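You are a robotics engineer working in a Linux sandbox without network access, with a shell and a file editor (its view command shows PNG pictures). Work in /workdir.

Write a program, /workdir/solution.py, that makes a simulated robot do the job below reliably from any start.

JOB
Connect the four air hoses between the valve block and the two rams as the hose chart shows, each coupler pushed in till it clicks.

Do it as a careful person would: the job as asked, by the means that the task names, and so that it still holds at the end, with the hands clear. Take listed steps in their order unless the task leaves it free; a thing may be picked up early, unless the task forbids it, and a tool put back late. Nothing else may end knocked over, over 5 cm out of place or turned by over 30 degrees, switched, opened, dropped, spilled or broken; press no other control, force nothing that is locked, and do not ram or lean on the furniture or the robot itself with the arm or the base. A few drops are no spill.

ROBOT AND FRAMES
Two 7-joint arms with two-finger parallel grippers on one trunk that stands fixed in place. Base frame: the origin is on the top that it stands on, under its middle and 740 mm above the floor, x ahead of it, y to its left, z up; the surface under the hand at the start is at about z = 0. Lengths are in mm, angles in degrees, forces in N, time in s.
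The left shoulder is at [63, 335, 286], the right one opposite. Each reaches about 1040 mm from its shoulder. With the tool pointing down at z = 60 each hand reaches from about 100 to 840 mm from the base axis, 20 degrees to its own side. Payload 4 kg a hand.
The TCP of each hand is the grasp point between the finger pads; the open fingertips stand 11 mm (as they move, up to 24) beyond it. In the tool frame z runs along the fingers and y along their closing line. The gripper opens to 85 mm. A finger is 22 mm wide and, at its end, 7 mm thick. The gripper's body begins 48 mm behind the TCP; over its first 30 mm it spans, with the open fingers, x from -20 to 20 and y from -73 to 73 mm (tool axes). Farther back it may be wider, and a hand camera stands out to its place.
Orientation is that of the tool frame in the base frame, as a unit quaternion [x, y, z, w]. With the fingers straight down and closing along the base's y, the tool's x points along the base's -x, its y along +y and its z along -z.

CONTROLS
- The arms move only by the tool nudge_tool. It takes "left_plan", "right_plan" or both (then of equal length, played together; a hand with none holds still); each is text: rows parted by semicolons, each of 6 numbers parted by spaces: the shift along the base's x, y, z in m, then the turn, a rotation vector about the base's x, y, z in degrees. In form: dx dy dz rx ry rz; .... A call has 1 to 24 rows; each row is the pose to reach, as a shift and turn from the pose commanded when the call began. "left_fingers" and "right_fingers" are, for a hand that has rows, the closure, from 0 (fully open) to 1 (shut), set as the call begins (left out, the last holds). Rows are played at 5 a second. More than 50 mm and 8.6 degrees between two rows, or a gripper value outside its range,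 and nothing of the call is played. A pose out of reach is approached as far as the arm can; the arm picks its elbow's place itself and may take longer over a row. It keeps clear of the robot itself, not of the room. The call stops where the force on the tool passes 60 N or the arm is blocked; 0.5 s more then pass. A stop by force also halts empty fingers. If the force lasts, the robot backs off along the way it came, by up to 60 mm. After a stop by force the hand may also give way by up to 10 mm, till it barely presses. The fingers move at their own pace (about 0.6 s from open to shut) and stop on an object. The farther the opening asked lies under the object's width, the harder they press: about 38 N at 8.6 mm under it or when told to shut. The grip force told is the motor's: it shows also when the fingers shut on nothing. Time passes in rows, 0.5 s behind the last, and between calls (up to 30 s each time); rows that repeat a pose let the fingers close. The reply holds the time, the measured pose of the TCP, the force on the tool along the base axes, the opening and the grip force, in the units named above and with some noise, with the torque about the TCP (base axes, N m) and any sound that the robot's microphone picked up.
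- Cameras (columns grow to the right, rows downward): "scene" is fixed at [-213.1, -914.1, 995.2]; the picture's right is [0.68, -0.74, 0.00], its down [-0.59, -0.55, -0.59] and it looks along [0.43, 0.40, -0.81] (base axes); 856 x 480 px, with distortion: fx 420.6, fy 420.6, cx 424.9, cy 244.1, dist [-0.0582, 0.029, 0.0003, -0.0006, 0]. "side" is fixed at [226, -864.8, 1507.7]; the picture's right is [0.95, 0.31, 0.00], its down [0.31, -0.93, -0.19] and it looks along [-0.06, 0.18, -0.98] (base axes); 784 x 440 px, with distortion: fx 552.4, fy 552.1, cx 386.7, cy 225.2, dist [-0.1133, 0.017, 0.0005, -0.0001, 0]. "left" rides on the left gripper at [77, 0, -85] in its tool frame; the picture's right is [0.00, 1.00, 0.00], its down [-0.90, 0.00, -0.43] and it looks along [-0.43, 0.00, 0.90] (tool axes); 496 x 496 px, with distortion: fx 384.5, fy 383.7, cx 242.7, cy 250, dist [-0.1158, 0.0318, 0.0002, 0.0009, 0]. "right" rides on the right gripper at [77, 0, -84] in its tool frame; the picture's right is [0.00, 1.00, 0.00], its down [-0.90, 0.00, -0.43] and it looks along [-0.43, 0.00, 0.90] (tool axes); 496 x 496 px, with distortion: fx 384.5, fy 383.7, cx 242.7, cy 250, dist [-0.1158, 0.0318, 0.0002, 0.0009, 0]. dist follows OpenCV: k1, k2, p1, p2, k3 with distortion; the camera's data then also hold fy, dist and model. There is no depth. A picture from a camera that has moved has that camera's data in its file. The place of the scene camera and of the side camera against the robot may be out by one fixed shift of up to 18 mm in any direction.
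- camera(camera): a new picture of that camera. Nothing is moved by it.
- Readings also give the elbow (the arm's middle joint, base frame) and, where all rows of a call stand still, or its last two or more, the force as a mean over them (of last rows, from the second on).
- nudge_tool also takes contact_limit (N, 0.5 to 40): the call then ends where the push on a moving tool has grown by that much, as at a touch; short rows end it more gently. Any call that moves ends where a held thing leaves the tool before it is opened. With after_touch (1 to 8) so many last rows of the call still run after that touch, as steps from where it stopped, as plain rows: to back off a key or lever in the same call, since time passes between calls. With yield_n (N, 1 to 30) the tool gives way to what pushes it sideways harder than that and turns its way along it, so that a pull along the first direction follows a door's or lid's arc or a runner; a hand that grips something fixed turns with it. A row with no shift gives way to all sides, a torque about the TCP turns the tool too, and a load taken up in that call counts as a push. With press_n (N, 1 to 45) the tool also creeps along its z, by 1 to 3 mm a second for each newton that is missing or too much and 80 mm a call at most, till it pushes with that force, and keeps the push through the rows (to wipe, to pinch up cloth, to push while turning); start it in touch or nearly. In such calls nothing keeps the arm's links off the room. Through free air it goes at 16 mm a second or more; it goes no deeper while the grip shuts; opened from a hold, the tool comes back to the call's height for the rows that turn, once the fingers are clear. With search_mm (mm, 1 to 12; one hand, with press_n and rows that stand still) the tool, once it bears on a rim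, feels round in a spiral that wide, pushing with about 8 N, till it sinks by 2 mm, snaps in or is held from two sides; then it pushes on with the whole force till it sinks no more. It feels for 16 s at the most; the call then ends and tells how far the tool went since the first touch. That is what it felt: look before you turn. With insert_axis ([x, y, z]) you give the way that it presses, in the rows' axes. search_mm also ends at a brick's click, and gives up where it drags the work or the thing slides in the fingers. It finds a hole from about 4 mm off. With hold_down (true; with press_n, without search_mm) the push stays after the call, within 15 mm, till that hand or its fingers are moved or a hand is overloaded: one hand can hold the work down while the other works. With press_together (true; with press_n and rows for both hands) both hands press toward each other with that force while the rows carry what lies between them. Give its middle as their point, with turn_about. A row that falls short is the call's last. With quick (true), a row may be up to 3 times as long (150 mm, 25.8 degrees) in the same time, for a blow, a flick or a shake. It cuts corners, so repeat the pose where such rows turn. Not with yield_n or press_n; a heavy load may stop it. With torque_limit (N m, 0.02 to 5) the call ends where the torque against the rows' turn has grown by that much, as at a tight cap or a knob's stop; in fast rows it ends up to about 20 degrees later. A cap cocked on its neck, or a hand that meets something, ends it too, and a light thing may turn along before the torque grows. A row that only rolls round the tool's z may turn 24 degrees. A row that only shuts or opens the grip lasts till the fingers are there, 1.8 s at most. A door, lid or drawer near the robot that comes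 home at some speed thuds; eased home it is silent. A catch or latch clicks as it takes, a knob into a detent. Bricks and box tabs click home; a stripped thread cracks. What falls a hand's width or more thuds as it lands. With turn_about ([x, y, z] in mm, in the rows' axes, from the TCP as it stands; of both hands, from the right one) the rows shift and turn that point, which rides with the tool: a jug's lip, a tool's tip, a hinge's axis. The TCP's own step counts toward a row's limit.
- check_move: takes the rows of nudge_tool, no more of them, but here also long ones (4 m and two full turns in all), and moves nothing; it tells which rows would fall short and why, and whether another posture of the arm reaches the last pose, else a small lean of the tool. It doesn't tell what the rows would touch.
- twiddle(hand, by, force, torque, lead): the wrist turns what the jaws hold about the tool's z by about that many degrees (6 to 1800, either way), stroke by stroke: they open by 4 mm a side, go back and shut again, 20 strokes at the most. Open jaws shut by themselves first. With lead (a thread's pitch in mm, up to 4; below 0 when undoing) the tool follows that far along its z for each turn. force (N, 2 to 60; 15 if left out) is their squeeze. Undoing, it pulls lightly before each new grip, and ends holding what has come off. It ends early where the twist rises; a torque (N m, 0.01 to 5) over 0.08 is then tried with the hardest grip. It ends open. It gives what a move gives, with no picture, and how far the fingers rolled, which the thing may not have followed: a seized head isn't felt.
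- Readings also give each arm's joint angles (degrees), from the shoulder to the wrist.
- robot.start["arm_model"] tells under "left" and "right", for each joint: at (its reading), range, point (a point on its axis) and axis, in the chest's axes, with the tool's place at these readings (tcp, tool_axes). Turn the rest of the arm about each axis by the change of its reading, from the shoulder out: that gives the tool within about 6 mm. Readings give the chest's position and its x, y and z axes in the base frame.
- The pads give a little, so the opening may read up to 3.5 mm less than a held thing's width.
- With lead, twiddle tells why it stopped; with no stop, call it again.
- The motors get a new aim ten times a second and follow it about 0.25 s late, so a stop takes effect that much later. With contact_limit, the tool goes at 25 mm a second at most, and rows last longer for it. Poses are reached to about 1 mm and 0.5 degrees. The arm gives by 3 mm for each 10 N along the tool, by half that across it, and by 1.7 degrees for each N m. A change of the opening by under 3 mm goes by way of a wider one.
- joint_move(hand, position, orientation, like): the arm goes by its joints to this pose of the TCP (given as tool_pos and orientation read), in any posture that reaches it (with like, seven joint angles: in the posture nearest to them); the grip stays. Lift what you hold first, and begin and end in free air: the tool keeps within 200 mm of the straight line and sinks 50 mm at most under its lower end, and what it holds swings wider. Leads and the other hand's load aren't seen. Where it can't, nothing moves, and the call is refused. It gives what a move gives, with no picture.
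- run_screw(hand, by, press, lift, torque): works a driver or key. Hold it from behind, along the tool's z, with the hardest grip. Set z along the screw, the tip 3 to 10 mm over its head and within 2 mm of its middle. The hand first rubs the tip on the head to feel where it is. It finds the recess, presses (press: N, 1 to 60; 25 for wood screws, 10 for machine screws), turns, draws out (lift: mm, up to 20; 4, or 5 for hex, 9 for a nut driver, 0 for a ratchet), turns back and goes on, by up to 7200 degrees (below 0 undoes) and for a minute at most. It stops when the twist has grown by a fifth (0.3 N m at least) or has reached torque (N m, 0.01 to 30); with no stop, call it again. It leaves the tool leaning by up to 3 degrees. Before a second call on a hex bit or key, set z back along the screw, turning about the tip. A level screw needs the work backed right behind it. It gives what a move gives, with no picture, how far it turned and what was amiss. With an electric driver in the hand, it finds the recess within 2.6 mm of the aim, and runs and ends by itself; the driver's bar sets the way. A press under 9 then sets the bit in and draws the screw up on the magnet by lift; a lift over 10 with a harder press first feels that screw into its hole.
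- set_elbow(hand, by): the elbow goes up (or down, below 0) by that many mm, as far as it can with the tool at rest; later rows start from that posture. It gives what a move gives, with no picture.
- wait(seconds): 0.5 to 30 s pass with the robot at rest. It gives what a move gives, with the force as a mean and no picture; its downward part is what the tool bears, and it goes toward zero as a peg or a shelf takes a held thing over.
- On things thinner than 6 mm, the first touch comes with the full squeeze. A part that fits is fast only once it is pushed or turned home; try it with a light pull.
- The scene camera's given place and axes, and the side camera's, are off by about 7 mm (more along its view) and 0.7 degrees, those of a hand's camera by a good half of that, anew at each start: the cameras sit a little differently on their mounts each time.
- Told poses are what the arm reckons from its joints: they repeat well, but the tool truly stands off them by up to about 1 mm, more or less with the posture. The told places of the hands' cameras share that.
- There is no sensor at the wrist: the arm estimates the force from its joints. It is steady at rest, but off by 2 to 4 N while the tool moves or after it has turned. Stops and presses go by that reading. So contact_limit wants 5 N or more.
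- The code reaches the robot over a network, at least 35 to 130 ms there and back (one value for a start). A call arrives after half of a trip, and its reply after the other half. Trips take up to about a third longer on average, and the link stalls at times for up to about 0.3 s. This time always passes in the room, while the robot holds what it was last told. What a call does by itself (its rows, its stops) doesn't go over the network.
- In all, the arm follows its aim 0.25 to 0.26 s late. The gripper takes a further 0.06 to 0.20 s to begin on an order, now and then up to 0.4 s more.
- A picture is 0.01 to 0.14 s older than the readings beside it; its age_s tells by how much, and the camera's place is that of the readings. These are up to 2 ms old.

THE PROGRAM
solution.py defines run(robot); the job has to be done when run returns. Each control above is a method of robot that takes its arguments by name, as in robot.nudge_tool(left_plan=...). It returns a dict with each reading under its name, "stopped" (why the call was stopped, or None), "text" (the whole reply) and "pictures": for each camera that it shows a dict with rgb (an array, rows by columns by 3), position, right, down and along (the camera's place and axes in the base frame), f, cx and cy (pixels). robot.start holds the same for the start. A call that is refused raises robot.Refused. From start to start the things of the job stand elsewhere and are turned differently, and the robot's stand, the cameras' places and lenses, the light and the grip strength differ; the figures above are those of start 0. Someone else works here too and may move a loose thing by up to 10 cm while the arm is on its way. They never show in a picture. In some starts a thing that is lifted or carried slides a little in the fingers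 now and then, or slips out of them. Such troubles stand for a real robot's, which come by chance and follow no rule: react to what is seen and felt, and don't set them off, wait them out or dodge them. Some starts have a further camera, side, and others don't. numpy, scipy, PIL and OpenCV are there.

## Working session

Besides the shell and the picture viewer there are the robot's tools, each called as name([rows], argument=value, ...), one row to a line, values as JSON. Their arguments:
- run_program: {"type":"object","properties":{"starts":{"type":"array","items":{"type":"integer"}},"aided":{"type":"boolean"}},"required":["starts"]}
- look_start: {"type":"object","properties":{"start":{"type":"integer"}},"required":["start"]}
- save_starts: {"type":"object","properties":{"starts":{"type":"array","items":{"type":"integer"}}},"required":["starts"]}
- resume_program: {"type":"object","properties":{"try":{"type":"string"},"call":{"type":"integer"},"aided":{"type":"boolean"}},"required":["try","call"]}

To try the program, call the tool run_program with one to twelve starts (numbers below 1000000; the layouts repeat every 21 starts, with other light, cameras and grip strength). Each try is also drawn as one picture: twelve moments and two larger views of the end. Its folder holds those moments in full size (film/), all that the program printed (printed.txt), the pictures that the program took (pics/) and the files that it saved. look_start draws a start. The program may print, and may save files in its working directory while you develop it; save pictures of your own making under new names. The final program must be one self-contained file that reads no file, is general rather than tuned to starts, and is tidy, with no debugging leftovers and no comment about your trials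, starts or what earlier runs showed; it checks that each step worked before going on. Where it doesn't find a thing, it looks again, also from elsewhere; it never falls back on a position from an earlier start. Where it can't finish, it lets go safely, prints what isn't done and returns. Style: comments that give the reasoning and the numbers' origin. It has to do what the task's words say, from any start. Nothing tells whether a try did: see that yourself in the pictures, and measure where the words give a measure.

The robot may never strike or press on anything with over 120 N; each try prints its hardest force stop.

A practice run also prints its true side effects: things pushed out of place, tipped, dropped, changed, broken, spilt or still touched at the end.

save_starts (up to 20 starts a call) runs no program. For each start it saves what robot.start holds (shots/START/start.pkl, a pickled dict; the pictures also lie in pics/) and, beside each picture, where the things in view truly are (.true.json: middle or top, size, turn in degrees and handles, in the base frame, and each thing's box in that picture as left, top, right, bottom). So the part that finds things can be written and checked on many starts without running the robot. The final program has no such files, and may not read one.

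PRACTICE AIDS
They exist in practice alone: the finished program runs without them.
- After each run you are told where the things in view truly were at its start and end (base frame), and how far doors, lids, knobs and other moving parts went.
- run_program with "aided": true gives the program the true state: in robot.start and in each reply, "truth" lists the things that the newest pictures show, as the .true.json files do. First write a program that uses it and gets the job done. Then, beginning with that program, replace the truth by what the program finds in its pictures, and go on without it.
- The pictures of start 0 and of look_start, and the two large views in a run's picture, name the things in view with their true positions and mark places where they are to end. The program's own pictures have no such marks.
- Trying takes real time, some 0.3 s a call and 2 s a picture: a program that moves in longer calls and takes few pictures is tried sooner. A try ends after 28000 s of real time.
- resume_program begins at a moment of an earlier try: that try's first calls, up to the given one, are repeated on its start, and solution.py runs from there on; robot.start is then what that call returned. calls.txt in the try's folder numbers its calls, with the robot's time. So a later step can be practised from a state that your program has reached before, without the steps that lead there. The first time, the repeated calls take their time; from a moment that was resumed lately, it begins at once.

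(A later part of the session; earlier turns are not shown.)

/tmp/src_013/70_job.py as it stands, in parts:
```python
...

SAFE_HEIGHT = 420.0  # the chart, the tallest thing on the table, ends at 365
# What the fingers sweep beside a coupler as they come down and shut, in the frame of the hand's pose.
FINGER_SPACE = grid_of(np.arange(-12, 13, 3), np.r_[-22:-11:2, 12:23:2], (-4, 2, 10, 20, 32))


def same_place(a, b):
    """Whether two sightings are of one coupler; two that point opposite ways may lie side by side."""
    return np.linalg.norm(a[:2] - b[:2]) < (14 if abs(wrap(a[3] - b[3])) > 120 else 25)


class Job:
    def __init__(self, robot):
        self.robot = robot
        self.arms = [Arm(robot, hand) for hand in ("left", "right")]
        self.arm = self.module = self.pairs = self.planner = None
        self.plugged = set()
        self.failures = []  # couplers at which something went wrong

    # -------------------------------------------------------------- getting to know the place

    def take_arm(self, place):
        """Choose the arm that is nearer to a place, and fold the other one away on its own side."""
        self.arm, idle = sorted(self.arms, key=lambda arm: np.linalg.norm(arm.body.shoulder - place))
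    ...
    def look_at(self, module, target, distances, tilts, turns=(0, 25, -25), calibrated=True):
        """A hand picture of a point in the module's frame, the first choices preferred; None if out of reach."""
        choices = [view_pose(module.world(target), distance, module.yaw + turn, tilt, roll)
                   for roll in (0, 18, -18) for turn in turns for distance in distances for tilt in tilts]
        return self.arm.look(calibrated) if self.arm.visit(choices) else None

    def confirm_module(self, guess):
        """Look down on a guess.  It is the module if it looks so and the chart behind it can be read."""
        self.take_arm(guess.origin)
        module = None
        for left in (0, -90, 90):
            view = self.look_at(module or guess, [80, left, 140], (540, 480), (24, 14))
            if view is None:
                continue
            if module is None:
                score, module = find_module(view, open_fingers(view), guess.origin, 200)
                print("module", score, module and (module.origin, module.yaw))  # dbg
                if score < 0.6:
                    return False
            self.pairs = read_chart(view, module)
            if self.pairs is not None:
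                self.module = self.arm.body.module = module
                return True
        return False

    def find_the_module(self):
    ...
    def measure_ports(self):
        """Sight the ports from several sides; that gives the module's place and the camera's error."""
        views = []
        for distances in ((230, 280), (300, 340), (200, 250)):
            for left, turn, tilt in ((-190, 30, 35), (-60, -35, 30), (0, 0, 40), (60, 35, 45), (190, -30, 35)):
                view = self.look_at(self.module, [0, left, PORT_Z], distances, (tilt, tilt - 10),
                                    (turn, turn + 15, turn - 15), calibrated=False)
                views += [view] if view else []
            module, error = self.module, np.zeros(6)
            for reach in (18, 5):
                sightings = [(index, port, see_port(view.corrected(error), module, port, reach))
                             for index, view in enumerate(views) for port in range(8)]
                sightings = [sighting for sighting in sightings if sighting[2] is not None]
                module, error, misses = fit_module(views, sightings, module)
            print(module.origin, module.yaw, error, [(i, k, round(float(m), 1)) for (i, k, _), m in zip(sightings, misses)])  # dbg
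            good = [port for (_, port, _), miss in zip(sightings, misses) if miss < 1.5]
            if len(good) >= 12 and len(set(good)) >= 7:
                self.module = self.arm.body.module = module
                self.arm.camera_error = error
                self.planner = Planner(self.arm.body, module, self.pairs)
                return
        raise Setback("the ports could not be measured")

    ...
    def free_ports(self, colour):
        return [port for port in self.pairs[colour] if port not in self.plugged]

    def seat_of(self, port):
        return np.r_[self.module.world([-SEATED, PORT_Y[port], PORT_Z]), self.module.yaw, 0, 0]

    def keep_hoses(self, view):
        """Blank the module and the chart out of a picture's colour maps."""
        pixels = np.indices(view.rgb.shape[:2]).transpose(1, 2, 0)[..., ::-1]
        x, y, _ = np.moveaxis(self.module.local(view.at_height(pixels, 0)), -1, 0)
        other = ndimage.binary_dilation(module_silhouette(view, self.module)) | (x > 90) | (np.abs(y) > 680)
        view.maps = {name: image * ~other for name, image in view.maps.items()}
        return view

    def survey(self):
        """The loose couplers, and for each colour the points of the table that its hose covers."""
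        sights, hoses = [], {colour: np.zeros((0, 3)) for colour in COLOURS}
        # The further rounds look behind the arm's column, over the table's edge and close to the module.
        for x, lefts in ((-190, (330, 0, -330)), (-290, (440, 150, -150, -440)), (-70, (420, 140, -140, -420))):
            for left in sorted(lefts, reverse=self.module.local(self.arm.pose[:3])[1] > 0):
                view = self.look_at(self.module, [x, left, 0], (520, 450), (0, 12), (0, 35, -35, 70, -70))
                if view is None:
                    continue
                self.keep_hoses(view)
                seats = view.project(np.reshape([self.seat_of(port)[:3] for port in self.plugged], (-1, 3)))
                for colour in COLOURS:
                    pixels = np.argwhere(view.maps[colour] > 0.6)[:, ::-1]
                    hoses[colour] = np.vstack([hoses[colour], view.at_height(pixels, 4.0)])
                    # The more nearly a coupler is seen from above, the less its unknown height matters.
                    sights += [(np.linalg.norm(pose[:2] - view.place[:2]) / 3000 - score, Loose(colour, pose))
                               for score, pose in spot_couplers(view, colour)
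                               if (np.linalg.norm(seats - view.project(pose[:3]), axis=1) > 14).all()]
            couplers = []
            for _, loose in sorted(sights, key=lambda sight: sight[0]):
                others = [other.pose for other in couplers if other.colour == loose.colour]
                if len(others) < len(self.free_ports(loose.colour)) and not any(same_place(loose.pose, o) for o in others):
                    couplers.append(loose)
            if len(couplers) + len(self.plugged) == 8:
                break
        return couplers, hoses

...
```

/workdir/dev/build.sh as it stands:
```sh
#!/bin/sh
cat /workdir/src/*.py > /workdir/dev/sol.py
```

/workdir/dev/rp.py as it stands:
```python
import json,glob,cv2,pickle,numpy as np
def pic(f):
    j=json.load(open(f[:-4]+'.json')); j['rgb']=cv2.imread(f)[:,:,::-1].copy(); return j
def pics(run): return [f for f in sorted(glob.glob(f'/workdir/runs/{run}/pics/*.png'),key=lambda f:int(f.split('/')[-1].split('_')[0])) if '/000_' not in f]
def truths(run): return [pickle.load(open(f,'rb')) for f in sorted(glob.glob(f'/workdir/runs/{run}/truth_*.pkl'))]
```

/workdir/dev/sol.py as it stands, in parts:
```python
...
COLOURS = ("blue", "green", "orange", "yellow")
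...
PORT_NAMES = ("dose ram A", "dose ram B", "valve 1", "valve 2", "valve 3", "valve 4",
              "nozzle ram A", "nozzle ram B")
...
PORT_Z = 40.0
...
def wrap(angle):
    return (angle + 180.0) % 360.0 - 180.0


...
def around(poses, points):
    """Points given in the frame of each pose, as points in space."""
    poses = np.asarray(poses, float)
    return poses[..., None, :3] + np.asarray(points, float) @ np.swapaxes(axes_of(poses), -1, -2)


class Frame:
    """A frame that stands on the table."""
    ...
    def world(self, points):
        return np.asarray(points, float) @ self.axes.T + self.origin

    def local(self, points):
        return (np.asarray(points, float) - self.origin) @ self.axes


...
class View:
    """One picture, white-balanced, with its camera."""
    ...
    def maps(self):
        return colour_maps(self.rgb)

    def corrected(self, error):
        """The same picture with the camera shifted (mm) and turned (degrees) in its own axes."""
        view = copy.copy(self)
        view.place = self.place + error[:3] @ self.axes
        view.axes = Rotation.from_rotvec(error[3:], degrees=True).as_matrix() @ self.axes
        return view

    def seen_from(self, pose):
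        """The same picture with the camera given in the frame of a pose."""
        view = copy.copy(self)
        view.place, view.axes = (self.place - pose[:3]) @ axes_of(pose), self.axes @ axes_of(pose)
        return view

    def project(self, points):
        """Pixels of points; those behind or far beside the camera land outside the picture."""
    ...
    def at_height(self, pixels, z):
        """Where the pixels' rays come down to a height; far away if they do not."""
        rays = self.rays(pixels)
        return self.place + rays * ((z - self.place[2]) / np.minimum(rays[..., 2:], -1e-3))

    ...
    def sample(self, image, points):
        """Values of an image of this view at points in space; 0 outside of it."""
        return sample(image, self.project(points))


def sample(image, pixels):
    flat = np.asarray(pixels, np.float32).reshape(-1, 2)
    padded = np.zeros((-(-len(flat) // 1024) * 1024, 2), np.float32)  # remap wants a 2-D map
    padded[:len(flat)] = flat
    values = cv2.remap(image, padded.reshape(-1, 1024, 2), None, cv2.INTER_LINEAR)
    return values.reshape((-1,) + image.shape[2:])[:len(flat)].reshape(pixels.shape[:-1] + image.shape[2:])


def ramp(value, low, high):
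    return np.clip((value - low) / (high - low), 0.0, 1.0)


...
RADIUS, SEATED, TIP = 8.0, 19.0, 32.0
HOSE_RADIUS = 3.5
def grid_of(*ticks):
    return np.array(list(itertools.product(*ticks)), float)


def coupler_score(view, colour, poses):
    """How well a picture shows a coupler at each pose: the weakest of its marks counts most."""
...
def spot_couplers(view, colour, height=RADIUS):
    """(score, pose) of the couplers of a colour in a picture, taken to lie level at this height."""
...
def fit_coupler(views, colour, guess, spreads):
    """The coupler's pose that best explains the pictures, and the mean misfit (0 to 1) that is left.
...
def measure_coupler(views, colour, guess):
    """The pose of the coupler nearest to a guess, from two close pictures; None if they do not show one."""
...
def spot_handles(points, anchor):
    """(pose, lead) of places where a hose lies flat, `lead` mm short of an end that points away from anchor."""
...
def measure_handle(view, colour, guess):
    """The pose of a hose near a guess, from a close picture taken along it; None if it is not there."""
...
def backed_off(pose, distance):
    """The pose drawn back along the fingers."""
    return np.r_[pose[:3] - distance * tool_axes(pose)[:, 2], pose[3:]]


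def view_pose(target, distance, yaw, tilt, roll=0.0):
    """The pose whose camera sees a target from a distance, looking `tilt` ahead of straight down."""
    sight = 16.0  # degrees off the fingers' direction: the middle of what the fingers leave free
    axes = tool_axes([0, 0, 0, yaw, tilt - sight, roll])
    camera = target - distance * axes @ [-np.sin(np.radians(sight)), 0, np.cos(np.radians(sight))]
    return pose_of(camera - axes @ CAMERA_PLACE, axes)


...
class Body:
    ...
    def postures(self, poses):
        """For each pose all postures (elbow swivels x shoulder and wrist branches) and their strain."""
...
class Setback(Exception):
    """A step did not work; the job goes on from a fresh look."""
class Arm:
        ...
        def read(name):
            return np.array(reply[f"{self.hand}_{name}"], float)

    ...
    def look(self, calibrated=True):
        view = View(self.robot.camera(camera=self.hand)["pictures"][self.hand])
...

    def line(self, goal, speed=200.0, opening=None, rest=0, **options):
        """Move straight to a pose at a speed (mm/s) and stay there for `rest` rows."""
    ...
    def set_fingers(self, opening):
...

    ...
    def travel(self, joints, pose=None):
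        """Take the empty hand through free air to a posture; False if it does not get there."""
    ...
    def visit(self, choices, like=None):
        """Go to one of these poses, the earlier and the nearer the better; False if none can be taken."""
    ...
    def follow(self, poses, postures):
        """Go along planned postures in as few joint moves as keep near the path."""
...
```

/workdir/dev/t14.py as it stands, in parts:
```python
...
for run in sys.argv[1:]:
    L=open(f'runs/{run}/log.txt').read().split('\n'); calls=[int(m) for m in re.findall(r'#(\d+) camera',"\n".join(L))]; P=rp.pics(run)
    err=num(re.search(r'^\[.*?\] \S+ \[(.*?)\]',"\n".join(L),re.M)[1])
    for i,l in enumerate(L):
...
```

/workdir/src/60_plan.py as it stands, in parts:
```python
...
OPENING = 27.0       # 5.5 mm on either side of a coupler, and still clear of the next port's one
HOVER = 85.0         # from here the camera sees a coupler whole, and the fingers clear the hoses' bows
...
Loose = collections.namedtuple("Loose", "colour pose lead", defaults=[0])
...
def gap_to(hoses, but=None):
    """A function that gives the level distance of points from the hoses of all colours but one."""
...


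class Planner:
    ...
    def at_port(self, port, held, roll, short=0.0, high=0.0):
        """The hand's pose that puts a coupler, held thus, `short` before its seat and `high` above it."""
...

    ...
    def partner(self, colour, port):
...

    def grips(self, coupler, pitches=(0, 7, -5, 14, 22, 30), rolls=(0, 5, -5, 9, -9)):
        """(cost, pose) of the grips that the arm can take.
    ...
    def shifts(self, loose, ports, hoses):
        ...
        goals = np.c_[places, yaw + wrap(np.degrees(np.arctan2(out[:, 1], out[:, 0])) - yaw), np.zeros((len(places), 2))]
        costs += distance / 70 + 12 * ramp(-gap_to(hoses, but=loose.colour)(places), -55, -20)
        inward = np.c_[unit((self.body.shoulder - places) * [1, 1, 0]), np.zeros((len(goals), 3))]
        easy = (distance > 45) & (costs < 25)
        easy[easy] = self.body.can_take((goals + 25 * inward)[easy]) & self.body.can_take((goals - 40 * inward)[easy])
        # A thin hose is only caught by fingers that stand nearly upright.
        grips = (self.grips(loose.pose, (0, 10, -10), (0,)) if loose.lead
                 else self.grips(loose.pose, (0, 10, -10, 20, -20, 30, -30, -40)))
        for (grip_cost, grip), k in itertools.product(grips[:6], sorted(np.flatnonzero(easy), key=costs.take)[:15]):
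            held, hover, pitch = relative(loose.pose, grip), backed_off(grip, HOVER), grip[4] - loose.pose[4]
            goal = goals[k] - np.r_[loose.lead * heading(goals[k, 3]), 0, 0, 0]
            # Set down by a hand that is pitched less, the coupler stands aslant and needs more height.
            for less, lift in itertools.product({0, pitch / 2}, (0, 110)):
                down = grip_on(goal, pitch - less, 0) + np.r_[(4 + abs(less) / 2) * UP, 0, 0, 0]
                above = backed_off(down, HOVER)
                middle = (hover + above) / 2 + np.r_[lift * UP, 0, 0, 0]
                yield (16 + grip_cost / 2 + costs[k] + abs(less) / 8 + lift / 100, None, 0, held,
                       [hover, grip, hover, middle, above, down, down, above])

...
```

```bash
cd /workdir; python3 - <<'EOF'
def sub(p,a,b):
    s=open(p).read(); assert a in s,(p,a); open(p,'w').write(s.replace(a,b,1))
def between(p,a,b,new):
    s=open(p).read(); i=s.index(a); j=s.index(b,i) if b else len(s); open(p,'w').write(s[:i]+new+s[j:])
p='src/60_plan.py'
sub(p,'''        for (grip_cost, grip), k in itertools.product(grips[:6]''','''        costs += 16 if loose.lead or not grips or grips[0][0] > 2.5 else 36  # no gain if it is easy already
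        for (grip_cost, grip), k in itertools.product(grips[:6]''')
sub(p,'yield (16 + grip_cost / 2 + costs[k]','yield (grip_cost / 2 + costs[k]')

p='src/70_job.py'
between(p,'SAFE_HEIGHT =','class Job:','''SAFE_HEIGHT = 420.0  # the chart, the tallest thing on the table, ends at 365
ROUNDS = 26          # eight couplers, and twice as many more for shifts and setbacks
# In the frame of the hand's pose: what the fingers sweep as they come down and shut, and what they would enclose.
BESIDE = grid_of(np.arange(-12, 13, 3), np.r_[-22:-11:2, 12:23:2], np.arange(-4, 45, 4))
BETWEEN = grid_of(np.arange(-12, 28, 3), np.arange(-9, 10, 3), np.arange(12, 45, 4))


def same_place(a, b):
    """Whether two sightings are of one coupler; two that point opposite ways may lie side by side."""
    return np.linalg.norm(a[:2] - b[:2]) < (14 if abs(wrap(a[3] - b[3])) > 120 else 25)


def obstruction(views, colour, grip):
    """How many points of the fingers' space hold another hose; that is so only where all pictures show one."""
    def taken(points, names):
        seen = [np.min([view.sample(view.maps[name], around(grip, points)) for view in views], 0) for name in names]
        return int((np.max(seen, 0) > 0.5).sum())

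    return taken(BESIDE, (*COLOURS, "brass")) + taken(BETWEEN, set(COLOURS) - {colour})


''')
sub(p,'''        self.failures = []  # couplers at which something went wrong''','''        self.tried = []  # what was gripped, or was to be, without ending in a port''')
between(p,'        module = None\n        for left in (0, -90, 90):','            if view is None:','''        module = None
        for target in ([80, 0, 140], [140, 0, 200], [140, -110, 200], [140, 110, 200]):
            view = self.look_at(module or guess, target, (540, 480), (24, 14))
''')
between(p,'    def seat_of(self','    def keep_hoses','')
between(p,'    def survey(self):',None,'''    def sights_in(self, view, colour):
        """(doubt, Loose) of a colour's couplers in a picture, without those that are plugged in."""
        for score, pose in spot_couplers(view, colour):
            # The more nearly a coupler is seen from above, the less its unknown height matters.
            doubt = np.linalg.norm(pose[:2] - view.place[:2]) / 3000 - score
            for port in self.pairs[colour]:
                seat = self.planner.seat(port)
                if np.linalg.norm(view.at_height(view.project(pose[:3]), PORT_Z) - seat[:3]) < 18:
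                    if port not in self.plugged:
                        yield doubt, Loose(colour, seat)
                    break
            else:
                yield doubt, Loose(colour, pose)

    def surveys(self):
        """The loose couplers and each hose's points on the table, from ever more pictures."""
        sights, hoses = [], {colour: np.zeros((0, 3)) for colour in COLOURS}
        # The later rows look behind the arm's column, over the table's edge and close to the module.
        for x, lefts in ((-190, (330, 0, -330)), (-280, (480, -100, -440)), (-70, (420, 140, -140, -420))):
            for left in sorted(lefts, reverse=self.module.local(self.arm.pose[:3])[1] > 0):
                view = self.look_at(self.module, [x, left, 0], (520, 450), (0, 12), (0, 35, -35, 70, -70))
                if view is not None:
                    self.keep_hoses(view)
                    for colour in COLOURS:
                        sights += self.sights_in(view, colour)
                        pixels = np.argwhere(view.maps[colour] > 0.6)[:, ::-1]
                        hoses[colour] = np.vstack([hoses[colour], view.at_height(pixels, HOSE_RADIUS)])
            couplers = []
            for _, loose in sorted(sights, key=lambda sight: sight[0]):
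                others = [other.pose for other in couplers if other.colour == loose.colour]
                if len(others) < len(self.free_ports(loose.colour)) and not any(same_place(loose.pose, o) for o in others):
                    couplers.append(loose)
            yield couplers, hoses

    def choose(self, couplers, hoses):
        """What to grip next and its plan; None if there is nothing."""
        candidates = list(couplers)
        for colour in COLOURS:
            ports = self.free_ports(colour)
            if ports and len(hoses[colour]):
                anchor = (hoses[colour].mean(0) if len(ports) == 2
                          else self.planner.seat(self.planner.partner(colour, ports[0])))
                candidates += [Loose(colour, pose, lead) for pose, lead in spot_handles(hoses[colour], anchor)]
        gap, ranked = gap_to(hoses), []
        for loose in candidates:
            tried = sum(other.colour == loose.colour and bool(other.lead) == bool(loose.lead)
                        and same_place(other.pose, loose.pose) for other in self.tried)
            crowded = np.mean(gap(around(loose.pose, BESIDE * [1, 1.15, 0])) < 1.5) * (loose.pose[2] < PORT_Z)
            # A begun hose is finished first.  Then come those near the ports, before bows lie over them.
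            cost = (25 * (len(self.free_ports(loose.colour)) - 1) - np.median(self.module.local(hoses[loose.colour])[:, 0]) / 40
                    + 25 * tried + 30 * ramp(crowded, 0.02, 0.12) + (20 + loose.lead / 25 if loose.lead else 0))
            if tried < 2:
                ranked.append((cost, loose))
        best, limit = None, np.inf
        for cost, loose in sorted(ranked, key=lambda entry: entry[0]):
            if cost < limit:
                plan = self.planner.plan(loose, self.free_ports(loose.colour), hoses, self.arm.joints, limit=limit - cost)
                print("  ", loose.colour, round(loose.lead), self.module.local(loose.pose[:3]), round(wrap(loose.pose[3] - self.module.yaw)), f"cost {cost:.1f}", plan and (round(float(plan.cost), 1), plan.port, int(plan.roll), plan.held[4:]))  # dbg
                if plan is not None:
                    best, limit = (loose, plan), cost + plan.cost
        return best

    def next_step(self):
        """(loose, plan, hoses) of the next thing to do, or None.  It looks on while a better one may be hidden."""
        self.arm.line(self.arm.aim, opening=85)  # open fingers hide the least
        step = None
        for couplers, hoses in self.surveys():
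            choice = self.choose(couplers, hoses)
            step = choice and (*choice, hoses)
            begun = {colour for colour in COLOURS if len(self.free_ports(colour)) == 1}
            if step and (len(couplers) + len(self.plugged) == 8
                         or choice[1].port is not None and begun <= {loose.colour for loose in couplers}):
                break
        return step

    # -------------------------------------------------------------- one coupler

    def line_up(self, loose, plan, hoses):
        """Measure what is to be gripped from above and from the hover pose, and plan again from there."""
        arm, ports = self.arm, self.free_ports(loose.colour)
        for _ in range(3):
            hover, posture = plan.run.poses[0], plan.run.postures[0]
            choices = [view_pose(loose.pose[:3], distance, hover[3] + turn, tilt, roll) for distance in (240, 300)
                       for tilt, roll in ((0, 0), (6, 0), (15, 18), (15, -18), (42, 0)) for turn in (0, 30, -30)]
            if not arm.visit(choices, like=posture):
                raise Setback("it cannot be looked at")
            views = [self.keep_hoses(arm.look())]
            if not arm.travel(posture, hover):
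                break
            views.append(self.keep_hoses(arm.look()))
            pose = (measure_handle(views[1], loose.colour, loose.pose) if loose.lead
                    else measure_coupler(views, loose.colour, loose.pose))
            print("measured", pose, "guess", loose.pose)  # dbg
            if pose is None:
                raise Setback("it is not where it was seen")
            near = np.linalg.norm(pose[:2] - loose.pose[:2]) < 25
            loose = loose._replace(pose=pose)
            here = self.planner.plan(loose, ports, hoses, arm.joints, arm.pose, plan.cost + 10) if near else None
            if here is not None:
                grip = here.run.poses[here.run.marks[2]]
                print("taken", obstruction(views, loose.colour, grip), here.port, here.roll, here.held, "way yaws", np.round(wrap(here.run.poses[here.run.marks][:, 3] - self.module.yaw)), "top", here.run.poses[:, 2].max())  # dbg
                if obstruction(views, loose.colour, grip) > 8:
                    self.tried.append(loose)  # a second look would show the same
                    raise Setback("another hose lies in the fingers' way")
                return here
            plan = self.planner.plan(loose, ports, hoses, arm.joints)
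            if plan is None:
                break
        raise Setback("it cannot be reached")

    def check_hold(self, loose):
        width = 2 * (HOSE_RADIUS if loose.lead else RADIUS)
        if self.arm.stopped or not width - 3.5 < self.arm.width < width + 1.5:  # the pads give a little
            raise Setback("it is not in the fingers")

    def pick_up(self, loose, plan):
        arm = self.arm
        hover, grip, lift = plan.run.poses[plan.run.marks[1:4]]
        arm.line(hover, opening=OPENING, rest=2)
        arm.line(backed_off(grip, 20))
        arm.line(grip, contact_limit=10)
        if np.linalg.norm(arm.pose[:3] - grip[:3]) > 3.5:
            raise Setback("the fingers did not get down beside it")
        arm.set_fingers(0)
        self.check_hold(loose)
        arm.line(lift, speed=100)
        self.check_hold(loose)

    def carry(self, loose, plan):
        span = slice(plan.run.marks[3], plan.run.marks[-4] + 1)
        self.arm.follow(plan.run.poses[span], plan.run.postures[span])
        self.check_hold(loose)

    def put_down(self, plan):
        self.arm.line(plan.run.poses[plan.run.marks[-2]], contact_limit=10)
        self.arm.set_fingers(OPENING)
        self.arm.line(backed_off(self.arm.aim, HOVER), speed=100)

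    def see_hold(self, colour, held):
        """How the coupler sits in the fingers now; it may have slid or tipped on the way."""
        view = self.arm.look().seen_from(self.arm.pose)
        # The pads fix its side and its yaw.  One picture tells depth poorly, so that is half trusted.
        pose, misfit = fit_coupler([view], colour, held, [3, 0.05, 0.5, 0.3, 2])
        print("held", held, "->", pose, misfit)  # dbg
        if misfit > 0.15 or (np.abs(pose - held)[[0, 2, 4]] > [6, 3, 9]).any():
            raise Setback("it has slid in the fingers")
        return pose

    def push_home(self, loose, plan, held):
        """Push the coupler into its port till it clicks, and try it with a light pull."""
        arm, inward = self.arm, self.module.axes[:, 0]

        def before_seat(short):
            return self.planner.at_port(plan.port, held, plan.roll, short)

        outside = (before_seat(0) - arm.aim)[:3] @ inward > 22
        if outside:
            arm.line(before_seat(22), speed=80)
        arm.heard = ""
        # The catch takes at about 12 N, and the arm gives 1 mm for each 2 N.
        arm.line(before_seat(-9), contact_limit=25)
        if outside and "snap" not in arm.heard:
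            arm.line(before_seat(18), speed=60)
            self.check_hold(loose)
            arm.line(arm.aim, rest=1, press_n=20, search_mm=6, insert_axis=inward.tolist())
        arm.line(before_seat(6), speed=40, rest=2)
        self.check_hold(loose)
        behind = (arm.pose[:3] - arm.aim[:3]) @ inward
        print("pull", behind, arm.force @ inward, arm.heard)  # dbg
        if behind < 2:
            raise Setback("it did not click in")
        arm.line(before_seat(0))
        self.plugged.add(plan.port)
        arm.set_fingers(OPENING)
        arm.line(backed_off(arm.aim, 70), speed=100)

    def let_go(self):
        """Leave whatever state a setback found the hand in, with nothing held and the hand clear."""
        arm, module = self.arm, self.module
        if 3 < arm.width < 22 and arm.aim[2] > 20:
            x, y, z = module.local(arm.aim[:3])
            pose = np.r_[module.world([min(x, -125), y, z]), arm.aim[3:]]
            arm.line(pose, speed=60)
            if z > 150:  # a hanging hose is laid along the table, so that it does not run over the edge
                side = 1 if wrap(pose[3] - module.yaw) > 0 else -1
                arm.line(np.r_[pose[:3], module.yaw + 80 * side, 0, 0])
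                arm.line(np.r_[module.world([-125, np.clip(y + side * z / 2, -450, 450), 90]), arm.aim[3:]], speed=120)
            arm.line(np.r_[arm.aim[:2], 20, arm.aim[3:]], contact_limit=10)
        if arm.width < 22:
            arm.set_fingers(OPENING)
        if arm.aim[2] < HOVER:
            arm.line(backed_off(arm.aim, 70), speed=100)

    def handle(self, loose, plan, hoses):
        """Grip a coupler and plug it in, or only shift it."""
        try:
            plan = self.line_up(loose, plan, hoses)
            self.pick_up(loose, plan)
            self.carry(loose, plan)
            if plan.port is not None:
                self.push_home(loose, plan, self.see_hold(loose.colour, plan.held))
                print(f"{loose.colour} hose: connected to {PORT_NAMES[plan.port]}")
                return
            self.put_down(plan)
            print(f"{loose.colour} hose: shifted for a better grip")
        except Setback as setback:
            print(f"{loose.colour} hose: {setback}")
            self.let_go()
        self.tried.append(loose)

    # -------------------------------------------------------------- the whole

    def check_ports(self):
        """Look at all ports, and forget those whose coupler is not seen seated."""
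        self.arm.line(self.arm.aim, opening=85)
        unseen = {port: colour for colour in COLOURS for port in self.pairs[colour]}
        for left, tilt in ((190, 0), (0, 0), (-190, 0), (-150, 15), (0, 15), (150, 15)):
            view = self.look_at(self.module, [-SEATED, left, PORT_Z], (330, 390), (tilt, tilt + 8)) if unseen else None
            for port, colour in list(unseen.items()) if view else []:
                shorts = np.arange(-3.0, 15.0)
                scores = coupler_score(view, colour, np.array([self.planner.at_port(port, np.zeros(6), 0, short)
                                                               for short in shorts]))
                print("  seat", port, round(scores.max(), 2), shorts[scores > scores.max() - 0.02].mean())  # dbg
                if scores.max() > 0.7 and shorts[scores > scores.max() - 0.02].mean() < 3:
                    del unseen[port]
        self.plugged -= set(unseen)

    def connect_all(self):
        idle = 0
        for _ in range(ROUNDS):
            try:
                if len(self.plugged) == 8:
                    self.check_ports()
                if len(self.plugged) == 8 or idle == 2:
                    return
                step = self.next_step()
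                idle = 0 if step else idle + 1
                if step:
                    self.handle(*step)
            except Setback as setback:
                print(setback)

    def stand_clear(self):
        with contextlib.suppress(Setback):
            self.arm.visit([np.r_[self.module.world([x, y, 350]), self.module.yaw + turn, 0, 0]
                            for x in (-120, -200) for y in (-150, 0, 150) for turn in (0, 60, -60)])


def run(robot):
    job = Job(robot)
    try:
        job.find_the_module()
        job.measure_ports()
    except Setback as setback:
        print(f"Not done, no hose is connected: {setback}.")
        return
    job.connect_all()
    job.stand_clear()
    missing = [f"{colour} hose to {PORT_NAMES[port]}" for colour in COLOURS for port in job.free_ports(colour)]
    print(f"Not done: {', '.join(missing)}." if missing else "All four hoses are connected.")
''')
EOF
sh dev/build.sh; cat > dev/t17.py <<'EOF'
# obstruction() on the logged picks, and handles on logged surveys
import sys,re,pickle; sys.path.insert(0,'/workdir/dev')
import rp; from sol import *
np.set_printoptions(precision=0,suppress=True,linewidth=200)
num=lambda s:np.array([float(v) for v in s.split()])
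for run in sys.argv[1:]:
    T=open(f'runs/{run}/log.txt').read(); L=T.split('\n'); calls=[int(m) for m in re.findall(r'#(\d+) camera',T)]; P=rp.pics(run)
    g=re.search(r'^\[(.*?)\] (\S+) \[(.*?)\]',T,re.M); err=num(g[3]); J=Job.__new__(Job); J.module=Frame(*num(g[1])[:2],float(g[2])); out=[]
    for i,l in enumerate(L):
        if l.startswith('taken') and L[i-1].startswith('measured'):
            k=calls.index(int(re.search(r'#(\d+)',L[i-2])[1])); pose=num(re.search(r'\[(.*?)\]',L[i-1])[1])
            V=[J.keep_hoses(View(rp.pic(P[j])).corrected(err)) for j in (k-1,k)]
            col=max(COLOURS,key=lambda c:V[1].sample(V[1].maps[c],pose[None,:3])[0])
            out.append(f"{col[0]}:{l.split()[1]}>{obstruction(V,col,pose)}")
    print(run,' '.join(out))
    if run.endswith('7'):
        V=[J.keep_hoses(View(rp.pic(f)).corrected(err)) for f in P[6:9]]
        for c in COLOURS:
            pts=np.vstack([v.at_height(np.argwhere(v.maps[c]>0.6)[:,::-1],3.5) for v in V])
            print(c,[(J.module.local(p[:3])[:2],round(p[3]),round(l)) for p,l in spot_handles(pts,pts.mean(0))])
EOF
python3 dev/t17.py 013_start1 013_start3 013_start5 013_start6 013_start7 013_start12 | sed 's/array//g'
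```

```text
013_start1 y:0>0 y:0>0 o:0>0 o:4>121 b:0>0 b:0>0 g:0>0 g:0>1
013_start3 y:0>0 y:0>0 b:0>4 b:0>0 o:0>0 g:0>0 y:23>148 y:22>144 g:77>133 g:78>132
013_start5 o:0>0 y:0>0 y:0>0 b:0>1 b:0>1 g:0>0 o:0>0 g:0>6
013_start6 o:0>0 o:0>0 g:0>0 g:0>0 g:0>0 b:0>0 b:2>16 y:0>0 y:0>0
013_start7 y:0>0 y:0>0 o:0>0 o:0>0 g:0>0 g:0>0 g:0>0
blue [(([-64.,  93.]), -76, 87), (([-54.,  50.]), -77, 44)]
green [(([-105.,  -84.]), 112, 54), (([ -87., -126.]), 112, 98), (([ -70., -168.]), 107, 143), (([ -49., -248.]), -76, 142), (([ -30., -348.]), -78, 41), (([ -36., -310.]), -82, 79), (([ -43., -271.]), -78, 118)]
orange [(([-208., -108.]), 104, 86), (([-216.,  -70.]), 101, 47), (([-193., -310.]), -89, 41), (([-192., -270.]), -92, 82), (([-192., -250.]), -89, 102), (([-193., -230.]), -87, 122), (([-198., -150.]), 97, 130), (([-192., -290.]), -92, 61), (([  2., 640.]), 14, 44)]
yellow [(([-81., 124.]), -101, 130), (([-71., 167.]), -106, 50), (([-62., 191.]), -109, 76), (([-51., 227.]), -106, 113), (([-44., 251.]), -106, 138), (([-26., 327.]), 83, 125), (([-25., 350.]), 87, 103), (([-21., 390.]), 83, 63)]
013_start12 o:0>0 o:0>0 y:0>0 y:0>0 b:0>0 b:0>0 g:0>0 g:0>0
```

```bash
cd /workdir; ls; ls src dev runs; wc -l src/*.py dev/sol.py; cat solution.py; cat dev/build.sh; cat dev/spy.py
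```

```text
dev
pics
runs
shots
solution.py
src
start0
view
dev:
__pycache__
build.sh
camu.py
frames.pkl
grid.py
kin.py
lib0.py
montage.py
rp.py
sol.py
spy.py
t1.py
t10.py
t11.py
t12.py
t13.py
t14.py
t15.py
t16.py
t17.py
t2.py
t3.py
t4.py
t5.py
t6.py
t7.py
t8.py
t9.py
truth.py

runs:
003_start0
004_start0
005_start0
006_start0
007_start0
008_start0
009_start0
010_start0
011_start0
011_start13
011_start20
011_start6
012_start0
013_start1
013_start10
013_start12
013_start2
013_start3
013_start5
013_start6
013_start7
013_start8
013_start9

src:
00_head.py
10_view.py
20_find.py
30_ports.py
35_couplers.py
40_kin.py
50_arm.py
60_plan.py
70_job.py
   108 src/00_head.py
   102 src/10_view.py
   101 src/20_find.py
    88 src/30_ports.py
   150 src/35_couplers.py
   271 src/40_kin.py
   109 src/50_arm.py
   222 src/60_plan.py
   380 src/70_job.py
  1531 dev/sol.py
  3062 total
import sys; sys.path.insert(0,'/workdir/dev')
import contextlib, traceback
import sol
from spy import Spy
def run(robot):
    with open('log.txt', 'w', buffering=1) as f, contextlib.redirect_stdout(f):
        try:
            sol.run(Spy(robot))
        except Exception:
            traceback.print_exc(file=f)
    print(''.join(l for l in open('log.txt') if not l.startswith('  '))[-600:])
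#!/bin/sh
cat /workdir/src/*.py > /workdir/dev/sol.py
"""Development wrapper: logs each call and keeps every picture with the truth beside it."""
import time, pickle, numpy as np
np.set_printoptions(precision=1, suppress=True, linewidth=220)
class Spy:
    def __init__(s, robot, quiet=False):
        s.r = robot; s.start = robot.start; s.Refused = robot.Refused; s.n = 0; s.t0 = time.time(); s.truth = robot.start.get('truth'); s.quiet = quiet
    def __getattr__(s, name):
        f = getattr(s.r, name)
        def call(**k):
            t = time.time(); s.n += 1
            if s.n > 650 or t - s.t0 > 2400: raise RuntimeError('dev guard: too many calls or too long')
            try: r = f(**k)
            except s.Refused as e:
                print(f'  #{s.n} {name} REFUSED {e} {k}'); raise
            if name == 'camera':
                s.truth = r.get('truth')
                if s.truth is not None: pickle.dump(s.truth, open(f'truth_{s.n:03d}.pkl', 'wb'))
                print(f'  #{s.n} camera {k["camera"]} {time.time()-t:.1f}s')
            elif not s.quiet and 'time' in r:
                h = k.get('hand') or ('left' if 'left_plan' in k else 'right')
                more = [l for l in r['text'].split('\n') if not l.startswith(('left_', 'right_', 'chest', 'time', 'right joints', 'left joints'))]
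                off = np.abs(np.array(k['like']) - r[h + '_joint angles']).max() if 'like' in k else 0
                print(f"  #{s.n} {name[:5]} {h[0]} t={r['time']:.0f} real={time.time()-t:.1f}/{time.time()-s.t0:.0f} p={np.array(r[h+'_tool_pos'])} F={np.array(r[h+'_contact_force'])} w={r[h+'_width']} q={np.round(r[h+'_joint angles']).astype(int)} dq={off:.0f} {r['stopped'] or ''} {' | '.join(more)}")
            return r
        return call
```

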